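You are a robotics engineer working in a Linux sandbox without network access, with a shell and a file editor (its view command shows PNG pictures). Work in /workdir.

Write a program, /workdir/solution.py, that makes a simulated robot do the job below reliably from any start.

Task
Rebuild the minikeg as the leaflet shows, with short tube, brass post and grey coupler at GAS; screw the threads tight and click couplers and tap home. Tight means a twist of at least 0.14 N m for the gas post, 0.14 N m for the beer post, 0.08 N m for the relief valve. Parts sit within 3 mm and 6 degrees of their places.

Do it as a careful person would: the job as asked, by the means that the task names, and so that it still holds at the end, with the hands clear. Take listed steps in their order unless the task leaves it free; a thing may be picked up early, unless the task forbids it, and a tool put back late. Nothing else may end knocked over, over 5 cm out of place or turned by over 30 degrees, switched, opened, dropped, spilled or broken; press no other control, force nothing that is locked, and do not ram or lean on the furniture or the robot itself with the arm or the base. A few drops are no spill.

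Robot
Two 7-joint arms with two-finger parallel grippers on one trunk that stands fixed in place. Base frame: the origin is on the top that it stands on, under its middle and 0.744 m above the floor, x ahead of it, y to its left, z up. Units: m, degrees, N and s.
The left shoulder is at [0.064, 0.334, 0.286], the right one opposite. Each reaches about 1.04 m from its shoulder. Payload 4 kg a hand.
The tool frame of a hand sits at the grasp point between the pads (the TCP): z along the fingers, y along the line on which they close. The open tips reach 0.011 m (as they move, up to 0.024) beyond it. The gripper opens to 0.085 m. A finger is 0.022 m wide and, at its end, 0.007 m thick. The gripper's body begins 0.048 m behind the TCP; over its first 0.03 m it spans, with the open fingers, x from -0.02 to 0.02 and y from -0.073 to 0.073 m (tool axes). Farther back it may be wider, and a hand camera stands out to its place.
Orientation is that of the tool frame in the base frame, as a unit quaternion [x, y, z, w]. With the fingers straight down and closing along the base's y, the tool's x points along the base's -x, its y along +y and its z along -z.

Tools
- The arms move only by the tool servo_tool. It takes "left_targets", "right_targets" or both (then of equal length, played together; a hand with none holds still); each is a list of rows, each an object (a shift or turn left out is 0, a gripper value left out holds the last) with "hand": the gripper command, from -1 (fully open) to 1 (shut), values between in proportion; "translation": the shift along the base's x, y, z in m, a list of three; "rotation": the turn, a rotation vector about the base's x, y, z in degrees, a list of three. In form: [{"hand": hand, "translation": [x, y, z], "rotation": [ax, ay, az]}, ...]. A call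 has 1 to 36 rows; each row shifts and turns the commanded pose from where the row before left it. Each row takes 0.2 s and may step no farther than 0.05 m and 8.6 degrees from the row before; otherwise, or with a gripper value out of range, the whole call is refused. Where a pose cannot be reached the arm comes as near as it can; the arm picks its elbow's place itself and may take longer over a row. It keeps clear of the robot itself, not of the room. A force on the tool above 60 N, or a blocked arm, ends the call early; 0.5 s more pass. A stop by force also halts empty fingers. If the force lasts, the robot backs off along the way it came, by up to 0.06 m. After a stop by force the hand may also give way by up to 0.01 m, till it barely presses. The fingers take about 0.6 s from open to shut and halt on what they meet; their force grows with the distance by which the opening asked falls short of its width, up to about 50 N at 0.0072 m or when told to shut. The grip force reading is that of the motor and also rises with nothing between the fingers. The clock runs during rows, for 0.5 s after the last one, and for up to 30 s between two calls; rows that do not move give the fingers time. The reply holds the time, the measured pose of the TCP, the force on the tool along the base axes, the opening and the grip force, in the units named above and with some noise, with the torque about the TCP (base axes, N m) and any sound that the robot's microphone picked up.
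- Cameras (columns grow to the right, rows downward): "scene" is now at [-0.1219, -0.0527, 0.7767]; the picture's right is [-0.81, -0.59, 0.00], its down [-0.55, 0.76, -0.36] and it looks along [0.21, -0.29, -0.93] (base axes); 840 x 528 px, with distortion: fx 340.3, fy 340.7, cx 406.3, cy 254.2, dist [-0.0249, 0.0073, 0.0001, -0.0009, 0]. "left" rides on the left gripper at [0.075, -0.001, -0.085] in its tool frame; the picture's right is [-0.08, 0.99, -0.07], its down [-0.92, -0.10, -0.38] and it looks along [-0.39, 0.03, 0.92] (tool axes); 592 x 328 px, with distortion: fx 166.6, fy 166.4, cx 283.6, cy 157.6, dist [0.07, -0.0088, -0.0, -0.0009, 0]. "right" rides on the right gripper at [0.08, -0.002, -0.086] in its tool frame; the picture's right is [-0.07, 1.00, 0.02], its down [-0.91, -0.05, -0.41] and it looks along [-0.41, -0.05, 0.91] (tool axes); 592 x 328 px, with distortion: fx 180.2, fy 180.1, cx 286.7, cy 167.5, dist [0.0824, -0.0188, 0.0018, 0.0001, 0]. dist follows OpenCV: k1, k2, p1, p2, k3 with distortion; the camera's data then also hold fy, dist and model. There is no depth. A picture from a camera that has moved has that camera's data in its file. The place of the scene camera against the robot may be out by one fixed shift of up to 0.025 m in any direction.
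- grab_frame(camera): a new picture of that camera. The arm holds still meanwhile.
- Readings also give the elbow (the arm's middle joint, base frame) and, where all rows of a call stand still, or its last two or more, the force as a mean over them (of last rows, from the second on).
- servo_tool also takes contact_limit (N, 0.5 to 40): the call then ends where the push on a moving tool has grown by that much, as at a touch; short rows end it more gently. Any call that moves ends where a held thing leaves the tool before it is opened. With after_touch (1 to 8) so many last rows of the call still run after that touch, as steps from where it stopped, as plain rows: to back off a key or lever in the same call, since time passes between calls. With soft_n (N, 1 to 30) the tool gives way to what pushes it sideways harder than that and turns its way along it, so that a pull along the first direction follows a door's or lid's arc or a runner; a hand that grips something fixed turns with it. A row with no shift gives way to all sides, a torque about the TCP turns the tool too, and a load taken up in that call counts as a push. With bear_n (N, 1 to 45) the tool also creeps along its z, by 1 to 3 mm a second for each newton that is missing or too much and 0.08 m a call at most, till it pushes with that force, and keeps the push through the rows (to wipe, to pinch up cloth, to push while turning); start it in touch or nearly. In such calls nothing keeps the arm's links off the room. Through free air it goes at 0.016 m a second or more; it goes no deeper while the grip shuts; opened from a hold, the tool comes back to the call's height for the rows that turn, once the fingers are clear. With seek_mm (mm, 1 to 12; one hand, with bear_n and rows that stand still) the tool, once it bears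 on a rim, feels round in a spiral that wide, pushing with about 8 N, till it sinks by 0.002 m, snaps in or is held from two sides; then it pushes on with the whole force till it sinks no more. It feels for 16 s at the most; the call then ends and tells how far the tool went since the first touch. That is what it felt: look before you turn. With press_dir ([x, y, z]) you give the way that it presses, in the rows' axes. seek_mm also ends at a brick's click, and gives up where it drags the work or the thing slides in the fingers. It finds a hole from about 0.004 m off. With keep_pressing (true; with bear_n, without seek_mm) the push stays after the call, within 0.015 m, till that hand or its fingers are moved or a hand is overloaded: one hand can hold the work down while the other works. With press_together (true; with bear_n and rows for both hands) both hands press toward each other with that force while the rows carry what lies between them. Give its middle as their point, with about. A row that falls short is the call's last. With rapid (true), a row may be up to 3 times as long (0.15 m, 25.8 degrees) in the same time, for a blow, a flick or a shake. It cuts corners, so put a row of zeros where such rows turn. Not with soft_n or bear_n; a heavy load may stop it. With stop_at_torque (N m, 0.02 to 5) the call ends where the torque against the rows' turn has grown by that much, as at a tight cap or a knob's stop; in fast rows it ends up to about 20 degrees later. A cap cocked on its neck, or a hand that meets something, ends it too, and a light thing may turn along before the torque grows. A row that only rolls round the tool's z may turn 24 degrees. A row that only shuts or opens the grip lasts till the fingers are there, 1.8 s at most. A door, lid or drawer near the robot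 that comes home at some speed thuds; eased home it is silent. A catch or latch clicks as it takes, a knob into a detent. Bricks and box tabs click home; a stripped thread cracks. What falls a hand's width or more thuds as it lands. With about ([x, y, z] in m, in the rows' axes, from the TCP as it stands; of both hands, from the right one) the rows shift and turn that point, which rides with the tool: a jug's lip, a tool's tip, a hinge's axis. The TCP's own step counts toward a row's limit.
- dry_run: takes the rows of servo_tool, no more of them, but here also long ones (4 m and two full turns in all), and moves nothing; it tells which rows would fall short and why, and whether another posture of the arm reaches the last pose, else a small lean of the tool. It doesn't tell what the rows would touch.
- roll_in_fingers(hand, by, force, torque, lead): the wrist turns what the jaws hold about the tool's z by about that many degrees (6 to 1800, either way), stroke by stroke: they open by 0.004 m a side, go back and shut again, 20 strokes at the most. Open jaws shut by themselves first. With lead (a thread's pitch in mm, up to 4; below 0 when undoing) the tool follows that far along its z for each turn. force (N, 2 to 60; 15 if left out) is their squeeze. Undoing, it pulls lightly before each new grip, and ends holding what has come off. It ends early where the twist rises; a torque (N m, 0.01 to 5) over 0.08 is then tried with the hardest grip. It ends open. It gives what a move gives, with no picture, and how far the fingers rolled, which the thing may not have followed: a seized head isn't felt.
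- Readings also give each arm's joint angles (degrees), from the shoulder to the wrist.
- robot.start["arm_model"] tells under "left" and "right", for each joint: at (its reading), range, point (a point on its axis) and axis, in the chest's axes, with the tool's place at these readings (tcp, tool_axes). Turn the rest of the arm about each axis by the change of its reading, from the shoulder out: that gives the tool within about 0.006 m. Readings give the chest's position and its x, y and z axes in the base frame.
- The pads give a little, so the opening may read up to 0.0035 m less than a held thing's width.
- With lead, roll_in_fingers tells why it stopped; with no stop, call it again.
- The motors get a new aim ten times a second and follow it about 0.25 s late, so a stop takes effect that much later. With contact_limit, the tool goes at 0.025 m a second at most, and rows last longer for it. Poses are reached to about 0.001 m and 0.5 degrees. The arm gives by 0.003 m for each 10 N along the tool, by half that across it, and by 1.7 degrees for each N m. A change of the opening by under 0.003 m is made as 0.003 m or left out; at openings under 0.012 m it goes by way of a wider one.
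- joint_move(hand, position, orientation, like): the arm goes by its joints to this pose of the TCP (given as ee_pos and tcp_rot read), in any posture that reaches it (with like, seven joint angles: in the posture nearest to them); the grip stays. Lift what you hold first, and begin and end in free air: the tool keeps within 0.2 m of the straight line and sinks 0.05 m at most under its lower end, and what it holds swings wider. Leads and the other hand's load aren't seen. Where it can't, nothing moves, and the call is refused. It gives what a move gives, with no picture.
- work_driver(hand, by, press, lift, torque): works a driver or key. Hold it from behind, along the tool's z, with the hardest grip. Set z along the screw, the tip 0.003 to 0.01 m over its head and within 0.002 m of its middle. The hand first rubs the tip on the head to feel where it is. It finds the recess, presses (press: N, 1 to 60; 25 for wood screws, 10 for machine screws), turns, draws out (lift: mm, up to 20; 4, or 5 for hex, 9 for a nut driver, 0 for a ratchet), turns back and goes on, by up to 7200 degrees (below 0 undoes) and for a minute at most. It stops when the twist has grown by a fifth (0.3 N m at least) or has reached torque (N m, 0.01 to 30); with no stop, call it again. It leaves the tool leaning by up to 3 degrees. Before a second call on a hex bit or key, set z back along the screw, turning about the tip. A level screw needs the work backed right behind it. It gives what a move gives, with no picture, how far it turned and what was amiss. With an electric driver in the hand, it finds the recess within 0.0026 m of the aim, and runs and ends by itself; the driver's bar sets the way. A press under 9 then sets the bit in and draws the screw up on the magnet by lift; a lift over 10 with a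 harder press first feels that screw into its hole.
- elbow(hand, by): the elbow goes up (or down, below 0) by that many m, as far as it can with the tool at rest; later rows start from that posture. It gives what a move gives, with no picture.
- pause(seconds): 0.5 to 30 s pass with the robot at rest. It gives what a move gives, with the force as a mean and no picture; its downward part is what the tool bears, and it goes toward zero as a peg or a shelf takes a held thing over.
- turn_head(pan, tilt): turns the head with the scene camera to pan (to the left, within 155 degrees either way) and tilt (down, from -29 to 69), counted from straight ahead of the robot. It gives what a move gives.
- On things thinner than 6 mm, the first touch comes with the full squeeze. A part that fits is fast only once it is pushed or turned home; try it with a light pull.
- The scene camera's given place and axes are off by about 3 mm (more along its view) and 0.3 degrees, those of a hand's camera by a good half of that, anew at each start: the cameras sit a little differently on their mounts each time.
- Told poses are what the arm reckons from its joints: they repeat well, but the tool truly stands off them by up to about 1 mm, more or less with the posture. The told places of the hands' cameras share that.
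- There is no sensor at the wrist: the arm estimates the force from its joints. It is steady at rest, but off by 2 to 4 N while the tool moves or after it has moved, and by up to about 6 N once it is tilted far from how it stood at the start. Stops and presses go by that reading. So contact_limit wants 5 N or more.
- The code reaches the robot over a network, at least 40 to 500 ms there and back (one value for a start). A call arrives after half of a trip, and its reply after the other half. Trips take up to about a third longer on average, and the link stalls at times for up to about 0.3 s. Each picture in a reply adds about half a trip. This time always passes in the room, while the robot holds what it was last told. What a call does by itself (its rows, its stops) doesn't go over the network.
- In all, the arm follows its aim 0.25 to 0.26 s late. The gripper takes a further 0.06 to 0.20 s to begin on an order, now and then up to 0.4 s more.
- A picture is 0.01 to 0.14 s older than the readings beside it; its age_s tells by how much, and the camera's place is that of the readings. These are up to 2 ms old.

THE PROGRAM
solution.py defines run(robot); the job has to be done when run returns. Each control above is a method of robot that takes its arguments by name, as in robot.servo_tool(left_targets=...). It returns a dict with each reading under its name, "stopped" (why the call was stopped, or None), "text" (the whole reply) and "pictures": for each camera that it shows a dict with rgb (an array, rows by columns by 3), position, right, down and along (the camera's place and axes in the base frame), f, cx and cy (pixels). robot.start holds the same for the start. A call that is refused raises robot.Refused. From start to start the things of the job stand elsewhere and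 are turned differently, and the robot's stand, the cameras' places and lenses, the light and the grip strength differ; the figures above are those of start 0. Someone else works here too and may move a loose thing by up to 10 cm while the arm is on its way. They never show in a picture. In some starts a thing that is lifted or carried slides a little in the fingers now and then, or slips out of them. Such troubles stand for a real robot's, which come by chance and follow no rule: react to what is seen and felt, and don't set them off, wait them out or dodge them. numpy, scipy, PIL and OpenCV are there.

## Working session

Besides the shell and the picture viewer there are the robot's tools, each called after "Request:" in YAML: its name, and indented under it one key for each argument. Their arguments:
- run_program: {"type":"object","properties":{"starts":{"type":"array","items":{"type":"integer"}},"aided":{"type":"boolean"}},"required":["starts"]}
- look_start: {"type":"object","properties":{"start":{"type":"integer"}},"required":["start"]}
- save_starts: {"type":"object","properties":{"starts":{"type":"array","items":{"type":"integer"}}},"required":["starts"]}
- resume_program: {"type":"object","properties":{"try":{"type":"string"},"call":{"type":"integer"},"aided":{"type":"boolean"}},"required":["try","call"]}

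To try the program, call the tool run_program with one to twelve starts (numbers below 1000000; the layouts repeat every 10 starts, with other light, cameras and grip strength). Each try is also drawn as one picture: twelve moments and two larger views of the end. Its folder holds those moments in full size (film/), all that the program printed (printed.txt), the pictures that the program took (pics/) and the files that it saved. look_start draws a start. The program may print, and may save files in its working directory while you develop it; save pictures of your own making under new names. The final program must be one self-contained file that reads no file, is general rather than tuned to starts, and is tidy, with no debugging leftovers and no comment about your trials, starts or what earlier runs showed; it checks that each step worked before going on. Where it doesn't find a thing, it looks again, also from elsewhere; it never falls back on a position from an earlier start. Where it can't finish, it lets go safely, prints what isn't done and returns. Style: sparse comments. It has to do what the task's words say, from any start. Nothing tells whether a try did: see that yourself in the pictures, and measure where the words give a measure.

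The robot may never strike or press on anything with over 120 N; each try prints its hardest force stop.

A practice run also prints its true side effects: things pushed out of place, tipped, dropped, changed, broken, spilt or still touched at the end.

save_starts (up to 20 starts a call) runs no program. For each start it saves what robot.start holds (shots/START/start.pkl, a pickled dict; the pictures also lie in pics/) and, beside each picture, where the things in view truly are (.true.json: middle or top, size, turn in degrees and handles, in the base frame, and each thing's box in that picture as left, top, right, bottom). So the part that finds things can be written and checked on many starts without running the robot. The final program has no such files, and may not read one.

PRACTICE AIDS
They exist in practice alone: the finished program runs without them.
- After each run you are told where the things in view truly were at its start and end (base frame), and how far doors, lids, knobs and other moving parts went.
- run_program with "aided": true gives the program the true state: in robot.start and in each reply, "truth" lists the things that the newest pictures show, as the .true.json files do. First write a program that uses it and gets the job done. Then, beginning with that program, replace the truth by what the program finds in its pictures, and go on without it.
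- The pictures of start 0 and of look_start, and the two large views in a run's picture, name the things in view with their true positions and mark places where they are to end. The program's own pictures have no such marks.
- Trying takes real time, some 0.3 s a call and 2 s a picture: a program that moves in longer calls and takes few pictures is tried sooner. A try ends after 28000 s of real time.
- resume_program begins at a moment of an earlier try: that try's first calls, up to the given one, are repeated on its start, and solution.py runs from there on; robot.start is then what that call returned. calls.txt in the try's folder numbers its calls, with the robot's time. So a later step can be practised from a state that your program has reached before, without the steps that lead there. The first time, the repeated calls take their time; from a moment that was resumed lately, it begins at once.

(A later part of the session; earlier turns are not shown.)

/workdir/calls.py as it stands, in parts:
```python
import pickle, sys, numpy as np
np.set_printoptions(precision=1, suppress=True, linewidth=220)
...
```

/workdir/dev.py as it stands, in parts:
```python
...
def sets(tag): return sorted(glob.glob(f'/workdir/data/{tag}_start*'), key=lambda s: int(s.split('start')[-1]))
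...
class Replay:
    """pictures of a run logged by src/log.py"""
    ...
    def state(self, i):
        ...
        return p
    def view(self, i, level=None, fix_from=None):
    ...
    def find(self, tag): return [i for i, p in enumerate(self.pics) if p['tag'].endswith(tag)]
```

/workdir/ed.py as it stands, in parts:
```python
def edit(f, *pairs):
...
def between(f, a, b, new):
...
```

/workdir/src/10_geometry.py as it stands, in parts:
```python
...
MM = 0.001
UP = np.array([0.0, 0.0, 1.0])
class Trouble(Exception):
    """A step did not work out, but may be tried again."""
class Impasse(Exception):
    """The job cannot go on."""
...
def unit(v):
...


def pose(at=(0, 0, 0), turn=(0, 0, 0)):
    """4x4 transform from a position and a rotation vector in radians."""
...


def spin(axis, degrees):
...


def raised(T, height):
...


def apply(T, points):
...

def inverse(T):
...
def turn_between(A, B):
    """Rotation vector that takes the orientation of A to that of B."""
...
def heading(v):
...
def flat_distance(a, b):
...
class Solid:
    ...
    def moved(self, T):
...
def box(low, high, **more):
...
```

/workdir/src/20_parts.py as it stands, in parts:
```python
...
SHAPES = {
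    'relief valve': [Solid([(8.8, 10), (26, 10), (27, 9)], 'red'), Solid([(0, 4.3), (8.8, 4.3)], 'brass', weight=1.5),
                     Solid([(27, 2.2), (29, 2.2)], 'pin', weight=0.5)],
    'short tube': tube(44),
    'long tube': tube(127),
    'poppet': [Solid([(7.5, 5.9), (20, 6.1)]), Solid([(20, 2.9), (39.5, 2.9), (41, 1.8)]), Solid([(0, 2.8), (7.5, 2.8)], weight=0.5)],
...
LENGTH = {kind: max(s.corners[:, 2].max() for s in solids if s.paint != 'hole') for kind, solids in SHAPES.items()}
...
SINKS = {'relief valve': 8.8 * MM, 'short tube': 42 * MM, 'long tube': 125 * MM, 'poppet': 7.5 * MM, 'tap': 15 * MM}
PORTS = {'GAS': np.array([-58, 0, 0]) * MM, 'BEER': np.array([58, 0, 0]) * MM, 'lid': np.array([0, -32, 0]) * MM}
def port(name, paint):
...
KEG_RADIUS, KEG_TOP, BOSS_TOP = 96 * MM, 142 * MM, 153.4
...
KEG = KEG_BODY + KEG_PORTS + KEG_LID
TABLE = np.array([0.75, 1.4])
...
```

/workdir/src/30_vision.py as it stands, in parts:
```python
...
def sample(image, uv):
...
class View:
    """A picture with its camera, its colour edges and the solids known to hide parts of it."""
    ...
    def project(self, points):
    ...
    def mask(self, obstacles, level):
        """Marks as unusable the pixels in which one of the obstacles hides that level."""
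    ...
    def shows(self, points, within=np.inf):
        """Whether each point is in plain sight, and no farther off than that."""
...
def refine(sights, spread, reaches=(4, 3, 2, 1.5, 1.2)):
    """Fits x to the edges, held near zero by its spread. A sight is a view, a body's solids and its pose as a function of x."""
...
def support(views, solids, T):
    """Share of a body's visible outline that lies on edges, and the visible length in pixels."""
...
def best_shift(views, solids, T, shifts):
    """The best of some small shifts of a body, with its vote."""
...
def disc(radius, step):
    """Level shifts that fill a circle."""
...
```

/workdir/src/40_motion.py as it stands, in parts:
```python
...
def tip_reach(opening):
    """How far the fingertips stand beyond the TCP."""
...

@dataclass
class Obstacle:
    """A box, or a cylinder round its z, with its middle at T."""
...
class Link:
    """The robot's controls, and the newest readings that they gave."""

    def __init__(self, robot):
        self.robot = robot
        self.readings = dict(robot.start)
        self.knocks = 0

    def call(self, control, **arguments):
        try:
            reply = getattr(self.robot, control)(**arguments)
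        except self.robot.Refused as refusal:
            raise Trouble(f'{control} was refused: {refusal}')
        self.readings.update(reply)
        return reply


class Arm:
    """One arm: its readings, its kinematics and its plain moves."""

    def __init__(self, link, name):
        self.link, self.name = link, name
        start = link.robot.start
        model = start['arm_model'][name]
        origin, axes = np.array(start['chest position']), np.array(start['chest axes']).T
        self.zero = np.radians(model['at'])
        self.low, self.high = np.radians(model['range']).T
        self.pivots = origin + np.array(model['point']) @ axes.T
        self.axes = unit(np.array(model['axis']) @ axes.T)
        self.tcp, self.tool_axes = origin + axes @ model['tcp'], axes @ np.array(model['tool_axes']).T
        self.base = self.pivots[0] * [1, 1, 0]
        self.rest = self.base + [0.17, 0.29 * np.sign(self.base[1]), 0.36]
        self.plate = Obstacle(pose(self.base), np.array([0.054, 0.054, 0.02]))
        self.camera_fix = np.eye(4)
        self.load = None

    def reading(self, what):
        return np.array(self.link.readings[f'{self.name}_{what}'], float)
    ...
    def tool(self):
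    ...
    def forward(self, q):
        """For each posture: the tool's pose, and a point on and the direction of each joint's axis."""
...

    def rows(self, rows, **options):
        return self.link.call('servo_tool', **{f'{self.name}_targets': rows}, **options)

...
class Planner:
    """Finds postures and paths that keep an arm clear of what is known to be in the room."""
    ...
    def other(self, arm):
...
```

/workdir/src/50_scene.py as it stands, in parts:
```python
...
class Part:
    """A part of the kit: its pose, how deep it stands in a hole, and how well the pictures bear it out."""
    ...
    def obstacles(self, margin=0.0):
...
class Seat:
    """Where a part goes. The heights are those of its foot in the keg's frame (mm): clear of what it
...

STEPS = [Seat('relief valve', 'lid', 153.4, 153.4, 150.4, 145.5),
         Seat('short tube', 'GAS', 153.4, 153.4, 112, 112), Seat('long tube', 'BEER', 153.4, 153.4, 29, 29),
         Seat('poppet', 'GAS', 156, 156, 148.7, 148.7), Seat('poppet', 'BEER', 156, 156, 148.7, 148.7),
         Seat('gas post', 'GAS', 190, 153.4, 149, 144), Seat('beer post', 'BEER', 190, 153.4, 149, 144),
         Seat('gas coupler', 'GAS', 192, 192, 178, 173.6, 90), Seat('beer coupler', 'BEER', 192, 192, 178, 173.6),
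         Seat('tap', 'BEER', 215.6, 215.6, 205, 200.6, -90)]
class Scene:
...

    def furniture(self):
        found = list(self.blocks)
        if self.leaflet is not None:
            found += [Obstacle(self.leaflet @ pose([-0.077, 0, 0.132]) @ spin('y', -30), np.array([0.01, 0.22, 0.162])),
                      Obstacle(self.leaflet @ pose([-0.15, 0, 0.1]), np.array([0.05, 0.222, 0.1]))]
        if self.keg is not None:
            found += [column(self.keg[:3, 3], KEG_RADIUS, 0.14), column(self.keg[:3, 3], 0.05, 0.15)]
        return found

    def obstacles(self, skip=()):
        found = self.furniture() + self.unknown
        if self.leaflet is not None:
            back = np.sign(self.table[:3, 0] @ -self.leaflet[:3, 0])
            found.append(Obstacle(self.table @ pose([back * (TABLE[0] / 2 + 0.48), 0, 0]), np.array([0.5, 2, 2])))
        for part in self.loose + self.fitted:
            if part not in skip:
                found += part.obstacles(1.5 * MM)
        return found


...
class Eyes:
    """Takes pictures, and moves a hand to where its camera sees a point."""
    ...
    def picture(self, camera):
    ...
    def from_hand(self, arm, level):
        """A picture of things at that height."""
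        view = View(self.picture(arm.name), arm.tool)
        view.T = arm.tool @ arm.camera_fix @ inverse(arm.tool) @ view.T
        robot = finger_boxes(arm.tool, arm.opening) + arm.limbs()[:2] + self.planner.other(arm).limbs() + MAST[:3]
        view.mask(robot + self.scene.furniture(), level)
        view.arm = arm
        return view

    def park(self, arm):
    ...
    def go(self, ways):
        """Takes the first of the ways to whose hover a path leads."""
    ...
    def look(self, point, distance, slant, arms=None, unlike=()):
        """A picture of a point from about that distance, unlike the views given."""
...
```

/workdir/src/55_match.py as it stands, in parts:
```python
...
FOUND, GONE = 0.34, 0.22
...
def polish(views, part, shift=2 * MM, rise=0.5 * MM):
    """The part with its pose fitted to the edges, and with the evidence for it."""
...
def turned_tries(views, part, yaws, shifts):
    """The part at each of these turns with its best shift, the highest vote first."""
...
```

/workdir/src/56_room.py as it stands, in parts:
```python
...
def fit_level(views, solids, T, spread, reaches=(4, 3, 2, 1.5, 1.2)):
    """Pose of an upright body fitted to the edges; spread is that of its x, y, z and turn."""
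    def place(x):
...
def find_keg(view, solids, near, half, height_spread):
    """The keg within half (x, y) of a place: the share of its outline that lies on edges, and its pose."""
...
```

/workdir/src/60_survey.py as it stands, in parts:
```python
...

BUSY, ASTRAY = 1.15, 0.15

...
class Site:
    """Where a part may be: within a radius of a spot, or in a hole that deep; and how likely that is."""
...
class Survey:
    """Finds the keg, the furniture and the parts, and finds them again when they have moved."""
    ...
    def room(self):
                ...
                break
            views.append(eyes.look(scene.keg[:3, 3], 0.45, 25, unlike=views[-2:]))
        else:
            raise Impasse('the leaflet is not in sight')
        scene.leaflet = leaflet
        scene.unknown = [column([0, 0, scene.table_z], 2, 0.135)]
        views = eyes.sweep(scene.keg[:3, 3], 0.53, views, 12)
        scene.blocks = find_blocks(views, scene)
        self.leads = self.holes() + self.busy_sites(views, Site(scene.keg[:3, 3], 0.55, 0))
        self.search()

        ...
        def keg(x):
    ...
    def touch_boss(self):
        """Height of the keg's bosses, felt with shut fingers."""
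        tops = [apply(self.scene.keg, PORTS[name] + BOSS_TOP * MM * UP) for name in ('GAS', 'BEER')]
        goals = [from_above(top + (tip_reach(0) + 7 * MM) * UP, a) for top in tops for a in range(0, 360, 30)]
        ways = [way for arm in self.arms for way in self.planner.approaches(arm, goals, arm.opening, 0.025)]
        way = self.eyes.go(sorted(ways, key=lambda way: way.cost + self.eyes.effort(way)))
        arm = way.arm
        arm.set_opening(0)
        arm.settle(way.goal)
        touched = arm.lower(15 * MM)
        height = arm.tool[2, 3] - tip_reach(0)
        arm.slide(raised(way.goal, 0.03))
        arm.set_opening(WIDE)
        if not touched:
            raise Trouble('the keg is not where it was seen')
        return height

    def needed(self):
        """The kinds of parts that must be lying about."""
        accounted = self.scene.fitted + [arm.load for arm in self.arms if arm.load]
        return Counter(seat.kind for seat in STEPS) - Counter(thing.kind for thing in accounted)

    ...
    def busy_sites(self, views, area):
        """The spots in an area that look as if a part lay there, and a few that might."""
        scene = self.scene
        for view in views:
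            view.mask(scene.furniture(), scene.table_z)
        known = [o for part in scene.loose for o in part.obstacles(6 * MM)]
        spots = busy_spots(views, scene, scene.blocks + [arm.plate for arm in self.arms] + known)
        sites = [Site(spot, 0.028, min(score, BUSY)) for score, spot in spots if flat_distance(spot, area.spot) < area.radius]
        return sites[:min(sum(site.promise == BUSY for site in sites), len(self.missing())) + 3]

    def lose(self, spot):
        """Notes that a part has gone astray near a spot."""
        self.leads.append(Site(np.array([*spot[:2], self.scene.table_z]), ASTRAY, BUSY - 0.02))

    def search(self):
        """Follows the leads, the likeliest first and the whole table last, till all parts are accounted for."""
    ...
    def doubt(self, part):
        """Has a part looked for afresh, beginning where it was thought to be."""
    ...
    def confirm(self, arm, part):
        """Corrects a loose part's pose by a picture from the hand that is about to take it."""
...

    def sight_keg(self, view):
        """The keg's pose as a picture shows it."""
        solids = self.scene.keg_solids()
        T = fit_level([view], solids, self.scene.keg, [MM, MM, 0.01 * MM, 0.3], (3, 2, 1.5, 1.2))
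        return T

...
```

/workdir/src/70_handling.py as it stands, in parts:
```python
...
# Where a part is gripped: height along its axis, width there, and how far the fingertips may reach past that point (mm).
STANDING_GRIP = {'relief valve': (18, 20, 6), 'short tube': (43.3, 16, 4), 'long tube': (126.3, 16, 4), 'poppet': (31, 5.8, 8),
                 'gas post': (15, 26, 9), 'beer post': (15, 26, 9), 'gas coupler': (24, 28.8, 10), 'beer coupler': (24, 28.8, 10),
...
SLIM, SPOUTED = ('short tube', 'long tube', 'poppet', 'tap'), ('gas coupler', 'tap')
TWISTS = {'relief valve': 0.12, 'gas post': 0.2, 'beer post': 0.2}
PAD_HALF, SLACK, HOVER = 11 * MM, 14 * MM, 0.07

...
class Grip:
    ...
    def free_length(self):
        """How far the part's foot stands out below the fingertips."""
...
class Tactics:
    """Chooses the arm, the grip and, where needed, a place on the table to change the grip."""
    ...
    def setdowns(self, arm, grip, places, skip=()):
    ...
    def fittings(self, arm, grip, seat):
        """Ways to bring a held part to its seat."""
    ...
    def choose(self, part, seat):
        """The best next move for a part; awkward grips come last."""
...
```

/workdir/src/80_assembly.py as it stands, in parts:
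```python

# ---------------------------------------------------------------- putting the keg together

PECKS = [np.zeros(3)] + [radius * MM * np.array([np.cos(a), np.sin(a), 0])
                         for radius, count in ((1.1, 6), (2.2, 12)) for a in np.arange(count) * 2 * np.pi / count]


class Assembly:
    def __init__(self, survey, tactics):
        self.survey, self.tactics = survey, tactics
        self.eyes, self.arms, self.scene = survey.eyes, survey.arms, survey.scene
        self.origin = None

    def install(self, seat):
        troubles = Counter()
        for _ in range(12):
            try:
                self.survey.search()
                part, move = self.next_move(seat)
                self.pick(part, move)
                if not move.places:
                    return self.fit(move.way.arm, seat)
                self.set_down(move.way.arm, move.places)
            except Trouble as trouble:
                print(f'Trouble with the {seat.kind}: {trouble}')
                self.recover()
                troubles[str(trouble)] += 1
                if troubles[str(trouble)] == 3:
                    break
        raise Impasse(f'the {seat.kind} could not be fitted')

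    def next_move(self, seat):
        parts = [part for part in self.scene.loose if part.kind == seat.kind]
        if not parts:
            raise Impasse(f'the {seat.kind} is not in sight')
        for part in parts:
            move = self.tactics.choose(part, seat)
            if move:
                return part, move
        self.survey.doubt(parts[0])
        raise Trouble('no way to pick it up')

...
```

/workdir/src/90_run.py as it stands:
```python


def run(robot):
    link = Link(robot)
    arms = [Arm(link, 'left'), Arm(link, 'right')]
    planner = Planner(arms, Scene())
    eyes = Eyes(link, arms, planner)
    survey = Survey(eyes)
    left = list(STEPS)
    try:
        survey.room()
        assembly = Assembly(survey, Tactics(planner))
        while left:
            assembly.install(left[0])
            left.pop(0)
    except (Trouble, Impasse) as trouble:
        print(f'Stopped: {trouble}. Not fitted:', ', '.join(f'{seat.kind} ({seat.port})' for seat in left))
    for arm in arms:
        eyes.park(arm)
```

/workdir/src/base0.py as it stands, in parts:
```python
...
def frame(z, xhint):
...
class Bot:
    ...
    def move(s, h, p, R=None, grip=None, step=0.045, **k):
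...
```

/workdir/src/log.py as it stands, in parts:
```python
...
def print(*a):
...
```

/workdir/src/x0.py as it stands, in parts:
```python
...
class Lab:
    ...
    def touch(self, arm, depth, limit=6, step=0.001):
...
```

View /workdir/v/a.png

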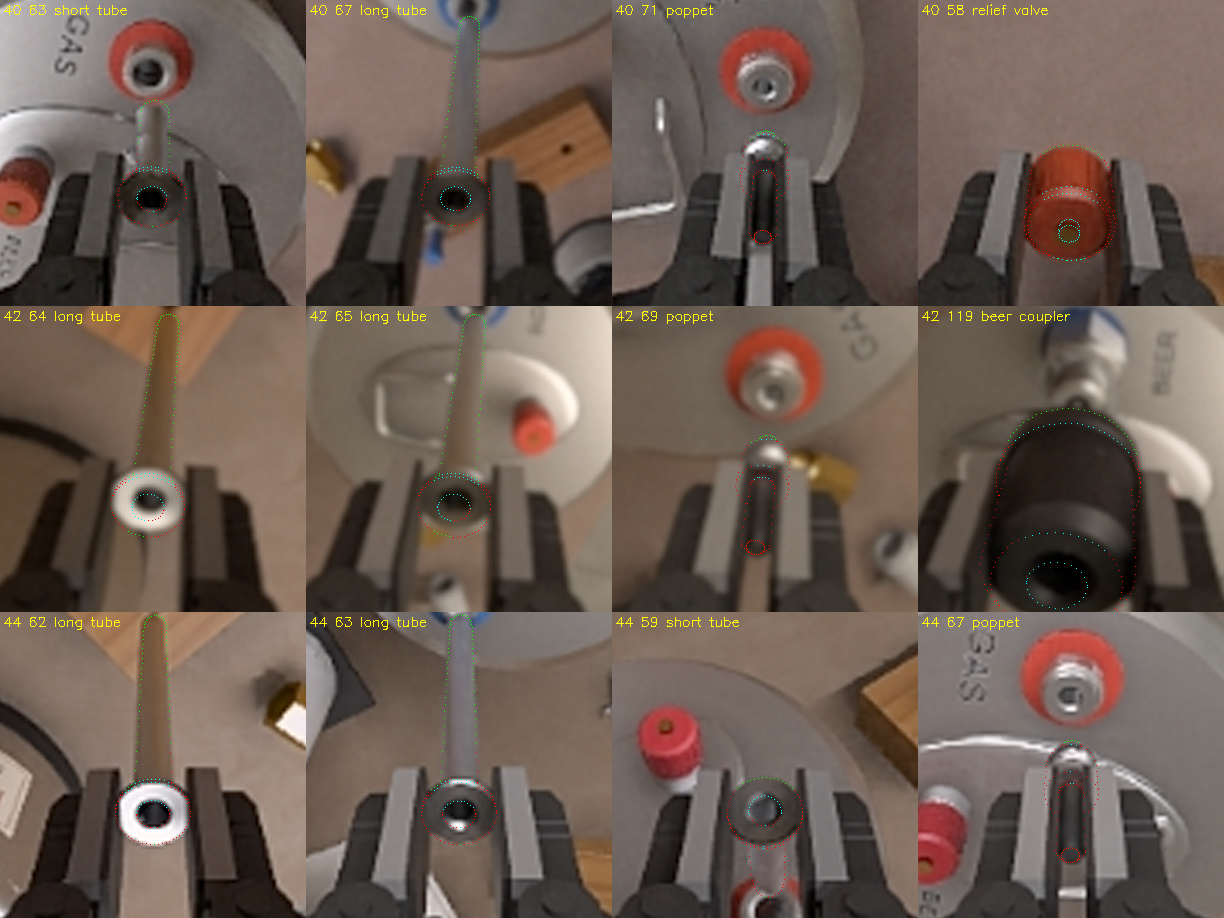

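```bash
cd /workdir && cat > t27.py <<'E'
from dev import *
def sag(view, load, opening, plain):
    half, tip = opening / 2 / MM, tip_reach(opening) / MM
    pads = [box([-11, y - 4, tip - 45], [11, y + 4, tip], place=inverse(load.T), weight=0) for y in (-half - 4, half + 4)]
    solids, T = SHAPES[load.kind] + pads, view.tool @ load.T
    rough = best_shift([view], solids, T, np.outer(np.arange(-4, 14, 0.4) * MM, -T[:3, 2]))[1]
    fine = refine([(view, solids, lambda x: rough @ pose(x[0] * UP))], [MM], (2, 1.5, 1.2))[0]
    return -(inverse(T) @ rough)[2, 3] - fine, support([view], solids, rough @ pose(fine*UP))[0], support([view], solids, T)[0]
out={}
for run in sets('019'):
    R=Replay(run)
    for i in R.find('fit'):
        p=R.pics[i]
        if not p['load'].get(p['camera']): continue
        r=[]
        for j in (i-1,i):
            R.state(j); arm=R.eyes.arms[p['camera']=='right']; v=R.view(j); v.usable[3:-3,3:-3]=1
            r.append(sag(v,arm.load,arm.opening,0))
        out.setdefault((arm.load.kind,round(arm.load.slant)),[]).append('%.1f%+.1f(%.2f)'%(r[0][0]*1000,(r[1][0]-r[0][0])*1000,r[1][1]))
for k in sorted(out): print(k,*out[k])
E
time python3 t27.py
```

```text
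('beer coupler', 0) -0.6-0.5(0.52) 0.7-0.4(0.46) 1.7+0.3(0.52) 0.9-0.7(0.64) -0.1-1.0(0.49) -0.7+0.9(0.53)
('beer post', 0) 0.7-0.1(0.40) 0.5+0.5(0.50) -0.0+0.9(0.56) -1.1+0.1(0.50) -0.6-0.5(0.55) -0.1+0.1(0.55)
('gas coupler', 0) 0.8-1.0(0.54) 0.1+0.4(0.50) 0.5-0.5(0.52) -1.3+0.2(0.51) -0.1-0.5(0.39) -0.2-0.5(0.50)
('gas post', 0) 0.1+0.6(0.47) 2.0-0.2(0.60) 0.0+0.7(0.48) 0.2+3.0(0.56) 0.9-0.1(0.58) 0.0+0.6(0.57)
('long tube', 0) -0.6+0.4(0.60) 0.3+0.1(0.57) 2.7+0.3(0.48) -0.2+1.0(0.55) -1.7+0.5(0.58) -0.8+0.3(0.69)
('poppet', 0) -2.9+2.1(0.37) 1.1-1.3(0.36) 0.0+0.5(0.31) -0.0-0.0(0.38) -1.1+0.3(0.31) -4.0+1.2(0.36) -0.4-0.4(0.32) 1.4-1.6(0.32) 0.1-0.3(0.37) -2.3+1.5(0.51) -0.7+0.4(0.38) -0.9-0.6(0.51)
('relief valve', 0) -0.1+0.2(0.62) -0.6+0.5(0.64) 1.0+0.8(0.65) 0.1+0.2(0.61) -0.3+0.4(0.63) 0.7+0.5(0.61)
('short tube', 0) 0.3-1.1(0.43) 1.1-1.3(0.57) -4.2+2.8(0.46) 0.2-0.5(0.53) -0.2-0.2(0.76)
('short tube', 60) -1.1+0.5(0.47)
('tap', 0) 0.1+0.0(0.57) 0.2-0.3(0.35) 0.3-0.2(0.45) 0.1+0.2(0.56) -0.9-0.1(0.42) 1.1-0.2(0.62)
real	0m19.502s
user	0m19.793s
sys	0m0.784s
```

```bash
cd /workdir && sed -n 224,237p data/019_start44/log.txt | cut -c1-150; python3 calls.py 019_start44 974-988
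```

```text
      confirm -> moved [ 0.3 -0.1  0. ] true-mine [-0.4  0.2 -0.6] tilt 0/0 yaw 178
      load truth gas coupler pic 148 open 28.7 true-mine [ 0.2  1.  -0. ] tilt 1/0 yaw 178
      sight_load -> [-1.2  0.  -0.5] [-0.  -0.9  0.8] 0.75 178
  fit t=1918 n=963 pic=148 
      load truth gas coupler pic 149 open 28.7 true-mine [-0.3 -0.2 -0.4] tilt 0/0 yaw 178
      sight_load -> [-0.8  0.  -0.6] [-0.  -0.8  3.2] 0.65 182
      sight_keg -> [-0.9  0.6  0. ] [0.  0.  0.5] 0.61 515
   peck [0. 0. 0.] 185.97109424842972
   rests 174.0708676552987
      [985 servo_tool] heard: snap
   pressed 0.2032 [-13.4  -4.4  45.7]
   home 169.37109428580322
    fit -> true-mine [-3.7  1.5 -0.6] tilt 0/0 yaw 171
install t=1951 n=988 pic=150 beer coupler BEER
974 servo r 1 [-0.4 -0.1 -0.4]   t 1933.1 [ 322.6 -240.6  228.4] F [ 0.2  0.9 -0.4] Tq [  7.   7. -11.] w 28.4  
975 servo r 1 [ 0.6  0.  -0.1]   t 1934.1 [ 322.8 -240.7  228.3] F [ 0.2  0.4 -0.3] Tq [10. 10. -9.] w 28.4  
976 servo r 1 [ 0.  0. -2.]   t 1935.1 [ 322.7 -240.7  226.1] F [-0.2  0.5  0.5] Tq [13. 11. 11.] w 28.4  
977 servo r 1 [ 0.  0. -2.]   t 1936.0 [ 322.7 -240.6  223.6] F [0.5 0.6 0.2] Tq [22. 37. 16.] w 28.4  
978 servo r 1 [ 0.  0. -2.]   t 1937.0 [ 322.9 -240.7  222.4] F [ 0.9 -0.6  0.6] Tq [ 22.  25. -13.] w 28.4  
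979 servo r 1 [ 0.  0. -2.]   t 1938.0 [ 322.9 -240.8  219.8] F [-0.5 -0.6  0.3] Tq [13. 13. -1.] w 28.4  
980 servo r 1 [ 0.3  0.2 -5. ] {'contact_limit': 10}  t 1939.0 [ 322.9 -240.8  214.8] F [0.5 0.9 1.8] Tq [ 4. 31. 16.] w 28.4  
981 servo r 1 [ 0.   0.  -1.8]   t 1939.9 [ 322.9 -240.7  213.8] F [0.2 0.7 1.4] Tq [18. 39.  5.] w 28.4  
982 servo r 1 [ 0.   0.  -1.8]   t 1941.0 [ 322.9 -240.7  211.6] F [0.  0.2 0.8] Tq [ 3. 27.  2.] w 28.4  
983 servo r 1 [ 0.   0.  -1.8]   t 1942.7 [ 323.  -240.1  208.9] F [-3.9 -0.4  0. ] Tq [17. 43. 14.] w 28.4  
984 servo r 1 [ 0.   0.  -1.8]   t 1943.7 [ 322.9 -240.1  207.9] F [-3.  -0.2  2.2] Tq [25. 32. 12.] w 28.4  
985 servo r 10 [0. 0. 0.] {'bear_n': 45}  t 1946.4 [ 322.9 -240.3  203.2] F [-13.4  -4.4  45.7] Tq [20. 76. 21.] w 28.4 snap 
986 servo r 1 [0. 0. 0.]  hand t 1949.2 [ 321.7 -240.4  203.2] F [ 1.4 -1.5  1.2] Tq [33. 33. 14.] w 43.5  
987 servo r 3 [ 0.  0. 55.]   t 1950.6 [ 323.8 -240.2  241.9] F [ 0.7 -0.4  1.2] Tq [ 18.  22. -24.] w 43.5  
988 grab_frame
```

```bash
cd /workdir && cp -r src src_019 && cat > p1.py <<'E'
from ed import *
edit('40_motion.py',
'''        self.knocks = 0

''','''        self.knocks = self.clicks = 0

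''',
'''        self.readings.update(reply)
        return reply
''','''        self.readings.update(reply)
        heard = str(reply.get('heard'))
        self.clicks += heard.count('snap') + heard.count('click') - heard.count('pop')
        return reply
''',
'''    """The robot's controls, and the newest readings that they gave."""''',
'''    """The robot's controls, their newest readings, and how many push fits have been heard to click and not to pop."""''',
'''    """One arm: its readings, its kinematics and its plain moves."""''',
'''    """One arm: its readings, its kinematics and its plain moves. The aim is the pose last commanded."""''',
'''        self.load = None

''','''        self.aim, self.load = self.tool, None

''')
between('40_motion.py','    def rows(self, rows','@dataclass\nclass Approach','''    def command(self, control, aim, **arguments):
        """Runs a move. A stop that it did not ask for is trouble, and a third knock ends the job."""
        stopped = self.link.call(control, **arguments)['stopped']
        self.aim = self.tool if stopped else aim
        if stopped and 'left the tool' in stopped:
            raise Trouble('it has slipped out of the hand')
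        if stopped and not {'contact_limit', 'stop_at_torque'} & set(arguments):
            self.link.knocks += 1
            raise (Impasse if self.link.knocks > 2 else Trouble)(stopped)
        return not stopped

    def slide(self, goal, step=0.04, **options):
        """Straight move of the tool; tells whether it ran to its end."""
        shift, turn = goal[:3, 3] - self.aim[:3, 3], np.degrees(turn_between(self.aim, goal))
        count = int(np.clip(np.ceil(max(np.linalg.norm(shift) / step, np.linalg.norm(turn) / 8)), 1, 36))
        rows = [{'translation': (shift / count).tolist(), 'rotation': (turn / count).tolist()}] * count
        return self.command('servo_tool', goal, **{f'{self.name}_targets': rows}, **options)

    def miss(self, goal):
        """Distance from a pose, with a turn counted at a lever of 0.1 m."""
        return np.linalg.norm(goal[:3, 3] - self.tool[:3, 3]) + 0.1 * np.linalg.norm(turn_between(self.tool, goal))

    def settle(self, goal):
        """Straight move through free air, checked at its end."""
        for _ in range(2):
            self.slide(goal, 0.015)
            if self.miss(goal) < 2.5 * MM:
                return
            self.aim = self.tool
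        raise Trouble('the hand does not get to its place')

    def feel(self, goal):
        """Slow, straight move; tells whether it got there, and backs off from a touch."""
        back = self.aim[:3, 3] - goal[:3, 3]
        if np.linalg.norm(back) < 0.1 * MM or self.slide(goal, 0.006, contact_limit=10):
            return True
        self.slide(pose(0.012 * unit(back)) @ self.aim)
        self.aim = self.tool
        return False

    @property
    def give(self):
        """How far the tool is held above its aim."""
        return self.tool[2, 3] - self.aim[2, 3]

    def lower(self, depth):
        """Lowers the tool in small steps, by that depth at most, till it rests lightly on something; tells whether it does."""
        end = self.aim[2, 3] - depth
        while self.give < 1.2 * MM:
            if self.aim[2, 3] < end + 0.1 * MM:
                return False
            self.slide(raised(self.aim, max(end - self.aim[2, 3], -2 * MM)))
        self.ease_off()
        return True

    def ease_off(self):
        self.slide(raised(self.aim, self.give - 0.3 * MM), 1.5 * MM)

    def rise(self, height):
        self.slide(raised(self.aim, height), 0.02)

    def set_opening(self, opening):
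        rows = [{'hand': float(np.clip(1 - opening / 0.0425, -1, 1))}]
        self.command('servo_tool', self.aim, **{f'{self.name}_targets': rows})

    def roll(self, degrees, torque, lead):
        """Grips, rolls clockwise and opens; gives the reason for a stop."""
        stopped = self.link.call('roll_in_fingers', hand=self.name, by=degrees, torque=torque, lead=lead)['stopped']
        self.aim = self.tool
        return stopped or ''

    def swing(self, q):
        """Move by the joints to a posture."""
        goal = self.forward(q)[0][0]
        self.command('joint_move', goal, hand=self.name, position=goal[:3, 3].tolist(), like=np.degrees(q).tolist(),
                     orientation=Rotation.from_matrix(goal[:3, :3]).as_quat().tolist())


''')
between('50_scene.py','STEPS = [','    def furniture(self)','''STEPS = [Seat('relief valve', 'lid', 153.4, 153.4, 149.8, 144.5),
         Seat('short tube', 'GAS', 153.4, 153.4, 112, 112), Seat('long tube', 'BEER', 153.4, 153.4, 29, 29),
         Seat('poppet', 'GAS', 156.2, 156.2, 148.7, 148.7), Seat('poppet', 'BEER', 156.2, 156.2, 148.7, 148.7),
         Seat('gas post', 'GAS', 190, 153.4, 149, 143), Seat('beer post', 'BEER', 190, 153.4, 149, 143),
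         Seat('gas coupler', 'GAS', 191, 191, 174.4, 173, 90), Seat('beer coupler', 'BEER', 191, 191, 174.4, 173),
         Seat('tap', 'BEER', 215, 215, 202, 200.6, -90)]
TWISTS = {'relief valve': 0.12, 'gas post': 0.2, 'beer post': 0.2}
PUSH_FITS = ('gas coupler', 'beer coupler', 'tap')


class Scene:
    """The furniture, the loose parts, and for each filled seat its part's pose in the keg's frame."""

    def __init__(self):
        self.table_z = 0.0
        self.table = self.leaflet = self.keg = None
        self.blocks, self.loose, self.fitted, self.unknown = [], [], {}, []

    def inside_table(self, points):
        """How far the points lie inside the table's edges."""
        return (TABLE / 2 - np.abs(apply(inverse(self.table), points)[..., :2])).min(-1)

    def empty_seats(self):
        return [seat for seat in STEPS if seat not in self.fitted]

    def below(self, seat):
        """The filled seats at a seat's port."""
        return [other for other in self.fitted if other.port == seat.port]

    def unsecured(self):
        """The seats whose parts merely rest there."""
        return [seat for seat in self.fitted if seat.home == seat.rests and seat == self.below(seat)[-1]]

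    def keg_solids(self):
        return KEG + [solid.moved(T) for seat, T in self.fitted.items() for solid in SHAPES[seat.kind]]

''')
edit('50_scene.py','''        for part in self.loose + self.fitted:
            if part not in skip:
                found += part.obstacles(1.5 * MM)
        return found
''','''        parts = self.loose + [Part(seat.kind, self.keg @ T) for seat, T in self.fitted.items() if seat not in skip]
        return found + [o for part in parts if part not in skip for o in part.obstacles(1.5 * MM)]
''',
'''        view.mask(robot + self.scene.furniture(), level)
''','''        load = Part(arm.load.kind, arm.tool @ arm.load.T).obstacles(2 * MM) if arm.load else []
        view.mask(robot + load + self.scene.furniture(), level)
''')
edit('70_handling.py',"TWISTS = {'relief valve': 0.12, 'gas post': 0.2, 'beer post': 0.2}\n","",
"'short tube': (43.3, 16, 4), 'long tube': (126.3, 16, 4)","'short tube': (43.3, 16, 9), 'long tube': (126.3, 16, 9)")
edit('60_survey.py',"BUSY, ASTRAY = 1.15, 0.15","BUSY = 1.15",
"self.scene.fitted + [arm.load","[*self.scene.fitted] + [arm.load",
"        arm.slide(raised(way.goal, 0.03))\n","        arm.rise(0.035)\n",
"if flat_distance(spot, area.spot) < area.radius]","if flat_distance(spot, area.spot) < area.radius + 0.04]",
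"Site(scene.keg[:3, 3], 0.55, 0))","Site(scene.keg[:3, 3], 0.51, 0))",
'''        self.leads.append(Site(np.array([*spot[:2], self.scene.table_z]), ASTRAY, BUSY - 0.02))
''','''        spot = np.array([*spot[:2], self.scene.table_z])
        self.leads += [Site(spot, 0.16, BUSY - 0.02), Site(spot, 0.32, 0.9)]
''')
between('60_survey.py','    def sight_keg(self, view)',None,'''    def look_at_keg(self, port='lid', distance=0.17, unlike=()):
        return self.eyes.look(apply(self.scene.keg, PORTS[port] + 0.17 * UP), distance, 30, unlike=unlike)

    def sight_keg(self, view):
        """Corrects the keg's pose by a picture; tells whether it still stands about there."""
        scene, solids = self.scene, self.scene.keg_solids()
        rough = best_shift([view], solids, scene.keg, disc(5 * MM, MM))[1]
        T = fit_level([view], solids, rough, [2 * MM, 2 * MM, 0.01 * MM, 0.5], (3, 2, 1.5, 1.2))
        if support([view], solids, T)[0] < 0.38:
            return False
        scene.keg = T
        return True

    def follow_keg(self):
        """Finds the keg again after it has been moved."""
        scene, views = self.scene, []
        for _ in range(3):
            views.append(self.look_at_keg(distance=0.25, unlike=views))
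            share, T = find_keg(views[-1], scene.keg_solids(), scene.keg[:3, 3], (0.16, 0.16), 0.01 * MM)
            if share > 0.38:
                scene.keg = T
                return
        raise Trouble('the keg is not in sight')

    def shows_seated(self, view, seat):
        """Whether a picture shows a poppet's stem at its seat, or a tube's flange over the dark hole of its boss."""
        if seat.kind == 'poppet':
            stem = SHAPES['poppet'][1:2]
            vote, T = best_shift([view], stem, seat.at(self.scene, seat.home), disc(1.6 * MM, 0.5 * MM))
            return view.shows(apply(T, stem[0].corners)).mean() > 0.45 and vote > 0.17 * support([view], stem, T)[1]
        mouth = disc(8 * MM, 0.7 * MM)
        points, radii = apply(seat.at(self.scene, BOSS_TOP), mouth), np.linalg.norm(mouth, axis=1)
        light = sample(view.rgb, view.project(points)).mean(1)
        return view.shows(points).all() and np.percentile(light[radii < 4.5 * MM], 75) > 0.7 * np.median(light[radii > 6 * MM])

    def audit(self, view):
        """Checks that the unsecured parts are in their seats, with more looks where this picture leaves a doubt."""
        for seat in self.scene.unsecured():
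            views = [view]
            while not (self.sight_keg(views[-1]) and self.shows_seated(views[-1], seat)):
                if len(views) == 4:
                    print(f'The {seat.kind} is missing from the {seat.port} port')
                    del self.scene.fitted[seat]
                    self.lose(seat.at(self.scene, 0)[:3, 3])
                    break
                views.append(self.look_at_keg(seat.port, unlike=views[1:]))

    def spout_error(self, seat):
        """Degrees by which a fitted part is turned from its place."""
        views = []
        for _ in range(2):
            views.append(self.eyes.look(apply(seat.at(self.scene, seat.home), [0.025, 0, 0.03]), 0.17, 25, unlike=views))
            self.sight_keg(views[-1])
        part = Part(seat.kind, seat.at(self.scene, seat.home))
        part = polish(views, turned_tries(views, part, range(-45, 46, 3), disc(2 * MM, 0.7 * MM))[0][1])
        return heading((inverse(seat.at(self.scene, 0)) @ part.T)[:3, 0]) if part.share > FOUND else 0.0

    def sag(self, arm):
        """How much farther out along its axis than thought the hand's camera shows what the hand holds."""
        view, T = View(self.eyes.picture(arm.name)), arm.tool @ inverse(arm.camera_fix) @ arm.load.T
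        half, tip = arm.opening / 2 / MM, tip_reach(arm.opening) / MM
        pads = [box([-11, y - 4, tip - 45], [11, y + 4, tip], place=inverse(arm.load.T), weight=0) for y in (-half - 4, half + 4)]
        solids = SHAPES[arm.load.kind] + pads
        rough = best_shift([view], solids, T, np.outer(np.arange(-4, 12, 0.4) * MM, -T[:3, 2]))[1]
        fine = refine([(view, solids, lambda x: rough @ pose(x * UP))], [MM], (2, 1.5, 1.2))[0]
        return -(inverse(T) @ rough)[2, 3] - fine
''')
open('src/80_assembly.py','w').write('''

# ---------------------------------------------------------------- putting the keg together

PECKS = [np.zeros(3)] + [radius * MM * np.array([np.cos(a), np.sin(a), 0])
                         for radius, count in ((1.1, 6), (2.2, 12)) for a in np.arange(count) * 2 * np.pi / count]
PITCH, FIRM_GIVE = 1.5, 14 * MM


class Assembly:
    """Takes the parts to their seats, in the leaflet's order, and makes them fast."""

    def __init__(self, survey, tactics):
        self.survey, self.tactics = survey, tactics
        self.eyes, self.arms, self.scene = survey.eyes, survey.arms, survey.scene
        self.origin, self.first_sag = None, 0.0

    def complete(self):
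        rounds, troubles = Counter(), Counter()
        while self.scene.empty_seats():
            seat = self.scene.empty_seats()[0]
            rounds[seat] += 1
            if rounds[seat] > 14 or max(troubles.values(), default=0) > 4:
                raise Impasse(f'the {seat.kind} could not be fitted')
            try:
                self.advance(seat)
            except Trouble as trouble:
                print(f'Trouble with the {seat.kind}: {trouble}')
                troubles[seat, str(trouble)] += 1
                self.recover()

    def advance(self, seat):
        """Fits a part, or sets it down where it can be gripped better."""
        self.survey.search()
        parts = [part for part in self.scene.loose if part.kind == seat.kind]
        if not parts:
            raise Impasse(f'the {seat.kind} is not in sight')
        for part in parts:
            if move := self.tactics.choose(part, seat):
                self.pick(part, move)
                return self.set_down(move.way.arm, move.places) if move.places else self.fit(move.way.arm, seat)
        self.survey.doubt(parts[0])
        raise Trouble('no way to pick it up')

    def recover(self):
        """Leaves both hands empty and clear of things."""
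        for arm in self.arms:
            with suppress(Trouble):
                if arm.tool[2, 3] < 0.3:
                    arm.rise(0.05)
                if arm.load:
                    self.set_down(arm, [self.origin])
            with suppress(Trouble):
                if arm.load:
                    self.check_grip(arm)
                    arm.feel(raised(arm.aim, self.scene.table_z - arm.aim[2, 3]))
                    self.put_off(arm)

    def pick(self, part, move):
        arm, grip = move.way.arm, move.grip
        arm.set_opening(grip.opening)
        self.eyes.go([move.way])
        self.survey.confirm(arm, part)
        goal = part.T @ inverse(grip.T)
        arm.settle(raised(goal, HOVER))
        if not arm.feel(goal):
            self.survey.doubt(part)
            raise Trouble('the hand met something on its way down')
        arm.set_opening(0)
        self.scene.loose.remove(part)
        arm.load, self.origin = grip, part.T
        self.check_grip(arm)
        self.first_sag = np.clip(self.survey.sag(arm), 0, 2 * MM)
        arm.rise(HOVER)

    def check_grip(self, arm):
        grip = arm.load
        if not -5 * MM < arm.opening - grip.width < 3 * MM:
            self.survey.doubt(Part(grip.kind, arm.tool @ grip.T))
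            arm.load = None
            arm.set_opening(max(grip.opening, arm.opening + 5 * MM))
            raise Trouble('it is not in the hand')

    def set_down(self, arm, places):
        self.check_grip(arm)
        way = self.eyes.go(self.tactics.setdowns(arm, arm.load, places))
        arm.feel(raised(way.goal, 6 * MM))
        self.put_off(arm)

    def put_off(self, arm):
        """Lets go of the held part on what is just below it."""
        arm.lower(0.016)
        grip, arm.load = arm.load, None
        self.survey.doubt(Part(grip.kind, arm.tool @ grip.T))
        arm.set_opening(grip.opening)
        arm.rise(HOVER)

    def fit(self, arm, seat):
        scene = self.scene
        target, view = self.line_up(arm, seat)
        if not all(self.survey.shows_seated(view, other) for other in scene.unsecured() if other.port == seat.port):
            self.survey.audit(view)
            if scene.empty_seats()[0] != seat:
                raise Trouble('what goes under it is missing')
            target = self.line_up(arm, seat)[0]
        if not (self.insert(arm, seat, target) or self.insert(arm, seat, self.line_up(arm, seat)[0])):
            raise Trouble('it does not go in')
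        grip, arm.load = arm.load, None
        if seat.kind in PUSH_FITS and grip.slant > 1:
            scene.loose.append(Part(seat.kind, self.homed(seat, arm.tool @ grip.T), SINKS[seat.kind]))
        else:
            if seat.home < seat.rests:
                (self.screw if seat.kind in TWISTS else self.press)(arm, seat, grip)
            scene.fitted[seat] = inverse(scene.keg) @ self.homed(seat, arm.tool @ grip.T)
        arm.set_opening(grip.opening)
        arm.rise(HOVER)
        self.survey.audit(self.eyes.from_hand(arm, scene.table_z + 0.151))
        if seat in scene.fitted and seat.kind in SPOUTED:
            self.align(arm, seat, grip)

    def homed(self, seat, T):
        """The pose of a part that is home in its seat, and turned as in T."""
        return pose(seat.at(self.scene, seat.home)[:3, 3]) @ spin('z', heading(T[:3, 0]))

    def line_up(self, arm, seat):
        """Brings the held part over its seat; gives the lowest pose to which the hand can take it, and a picture."""
        scene = self.scene
        for _ in range(3):
            way = self.eyes.go(self.tactics.fittings(arm, arm.load, seat))
            self.check_grip(arm)
            target = inverse(scene.keg) @ way.goal @ arm.load.T
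            slid = self.survey.sag(arm) - self.first_sag
            if slid > 1.2 * MM:
                arm.load = replace(arm.load, T=arm.load.T @ pose(-slid * UP))
            view = self.eyes.from_hand(arm, scene.table_z + 0.151)
            if self.survey.sight_keg(view):
                return scene.keg @ target, view
            self.survey.follow_keg()
        raise Trouble('the keg is not where it was seen')

    def insert(self, arm, seat, target):
        """Lowers the held part into its seat, pecking round for the opening; tells whether it is in."""
        lowest = (target[2, 3] - self.scene.table_z) / MM
        floor, over = max(seat.rests, lowest), seat.rim + 4.5
        entry = min(seat.rim - floor, 9)

        def at(height, offset=0):
            return pose(offset + (height - lowest) * MM * UP) @ target @ inverse(arm.load.T)

        def foot():
            return ((arm.tool @ arm.load.T)[2, 3] - self.scene.table_z) / MM
        height = seat.clear + 10
        for offset in PECKS:
            arm.settle(at(height, offset))
            if arm.feel(at(over, offset)):
                arm.lower((over - seat.rim + entry) * MM)
            if foot() < seat.rim - entry / 2:
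                if foot() > floor + 8:
                    arm.feel(at(floor + 3, offset))
                arm.lower((foot() - lowest) * MM)
                return True
            height = max(foot() + 2, over)
            arm.slide(at(height, offset))
        arm.settle(at(seat.clear + 10))
        return False

    def screw(self, arm, seat, grip):
        start, travel = arm.aim, seat.rests - seat.home
        stroke = max(int(self.tactics.stroke(arm, arm.joints, grip.opening, seat)), 60)
        for rolled in range(stroke, 3600, stroke):
            if stopped := arm.roll(stroke, TWISTS[seat.kind], PITCH):
                break
            arm.slide(raised(start, -min(PITCH * rolled / 360, travel - 1) * MM))
        if 'nothing' in stopped:
            self.survey.lose(start[:3, 3])
            raise Trouble('it has fallen off its thread')
        if 'twist' not in stopped or PITCH * rolled / 360 < travel - 3:
            raise Impasse(f'the {seat.kind} does not screw down tight')

    def press(self, arm, seat, grip):
        """Pushes a part till it clicks: by the grip first, then with shut fingers on its top."""
        before = arm.link.clicks
        above = raised(arm.aim, LENGTH[seat.kind] - grip.free_length() + 0.01)
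        for _ in range(3):
            bottom = arm.tool[2, 3] - 0.02
            while arm.link.clicks <= before and arm.give < FIRM_GIVE and arm.tool[2, 3] > bottom:
                arm.slide(raised(arm.aim, -1.5 * MM))
            arm.ease_off()
            arm.set_opening(grip.opening)
            if arm.link.clicks > before:
                return
            arm.settle(above)
            arm.set_opening(0)
        raise Impasse(f'the {seat.kind} does not click home')

    def align(self, arm, seat, grip):
        """Turns a fitted part till its spout points the way that the leaflet shows."""
        for _ in range(3):
            error = self.survey.spout_error(seat)
            if abs(error) < 3.5:
                return
            self.eyes.go(self.tactics.fittings(arm, grip, replace(seat, clear=seat.home + LENGTH[seat.kind] / MM)))
            self.survey.sight_keg(self.eyes.from_hand(arm, self.scene.table_z + 0.151))
            found, wanted = (seat.at(self.scene, seat.home) @ spin('z', turn) @ inverse(grip.T) for turn in (error, 0))
            arm.settle(raised(found, HOVER))
            if arm.feel(found):
                arm.set_opening(0)
                arm.slide(wanted, stop_at_torque=0.5)
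                arm.set_opening(grip.opening)
            arm.rise(HOVER)
        print(f'The {seat.kind} may not point the right way')
''')
open('src/90_run.py','w').write('''

def run(robot):
    link = Link(robot)
    arms, scene = [Arm(link, 'left'), Arm(link, 'right')], Scene()
    planner = Planner(arms, scene)
    survey = Survey(Eyes(link, arms, planner))
    assembly = Assembly(survey, Tactics(planner))
    try:
        survey.room()
        assembly.complete()
    except (Trouble, Impasse) as trouble:
        print(f'Stopped: {trouble}. Not fitted:', ', '.join(f'{seat.kind} ({seat.port})' for seat in scene.empty_seats()))
        with suppress(Impasse):
            assembly.recover()
    for arm in arms:
        with suppress(Trouble, Impasse):
            survey.eyes.park(arm)
''')
E
python3 p1.py && cat t20.py t21.py
```

```text
from dev import *
import time
def plan(r, eyes, verbose=True):
    sc = eyes.scene; T = Tactics(eyes.planner); log = []
    for seat in STEPS:
        part = [p for p in sc.loose if p.kind == seat.kind][0]; line = seat.kind.replace(' ', '')[:6] + ':'
        try:
            for i in range(5):
                m = T.choose(part, seat); arm = m.way.arm; eyes.link.readings[arm.name + '_gripper_width'] = m.grip.opening
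                line += f' {arm.name[0]}{m.grip.slant:.0f}' + '!' * bool(m.grip.opening - m.grip.width < .01) + 'E' * bool(m.grip.cost >= 3)
                eyes.go([m.way]); sc.loose.remove(part); arm.load = m.grip
                if m.places is None:
                    w = eyes.go(T.fittings(arm, m.grip, seat)); arm.load = None
                    if seat.kind in TWISTS: line += f'/{T.stroke(arm, w.posture, m.grip.opening, seat)}'
                    break
                w = eyes.go(T.setdowns(arm, m.grip, m.places)); arm.load = None; part = Part(part.kind, m.places[w.index]); sc.loose.append(part)
            else: line += ' LOOP'
        except Trouble as e:
            line += ' ' + str(e).upper()
            for a in eyes.arms: a.load = None
            if part in sc.loose: sc.loose.remove(part)
        sc.fitted.append(Part(seat.kind, seat.at(sc, seat.home))); log.append(line)
    return log
if __name__ == '__main__':
    for run in sets('016')[int(sys.argv[1])::2]:
        r, eyes = staged(run); t0 = time.time()
        print(run[-2:], ' | '.join(plan(r, eyes)), round(r.t), round(time.time() - t0))
from dev import *
from t20 import plan
import time
_route = Planner.route
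ST = []
def route(self, arm, goal):
    t0 = time.time()
    try: p = _route(self, arm, goal); ST.append((len(p), time.time() - t0)); return p
    except Trouble:
        print('FAIL', arm.name, 'load', arm.load and arm.load.kind, 'open', arm.opening, time.time() - t0)
        for q in (arm.joints, goal):
            print('  ', np.degrees(q).round(), arm.forward(q)[0][0][:3, 3], np.array(self.clearance(arm, q[None], arm.opening, arm.load, moving=True)).ravel() * 1000, self.scene.inside_table(arm.forward(q)[0][0][:3, 3]))
        raise
Planner.route = route
for run in sets('016'):
    if run[-2:] in sys.argv[1:]:
        ST.clear(); r, eyes = staged(run); print(run[-2:], ' | '.join(plan(r, eyes)), round(r.t), np.max(ST, 0), np.mean(ST, 0))
```

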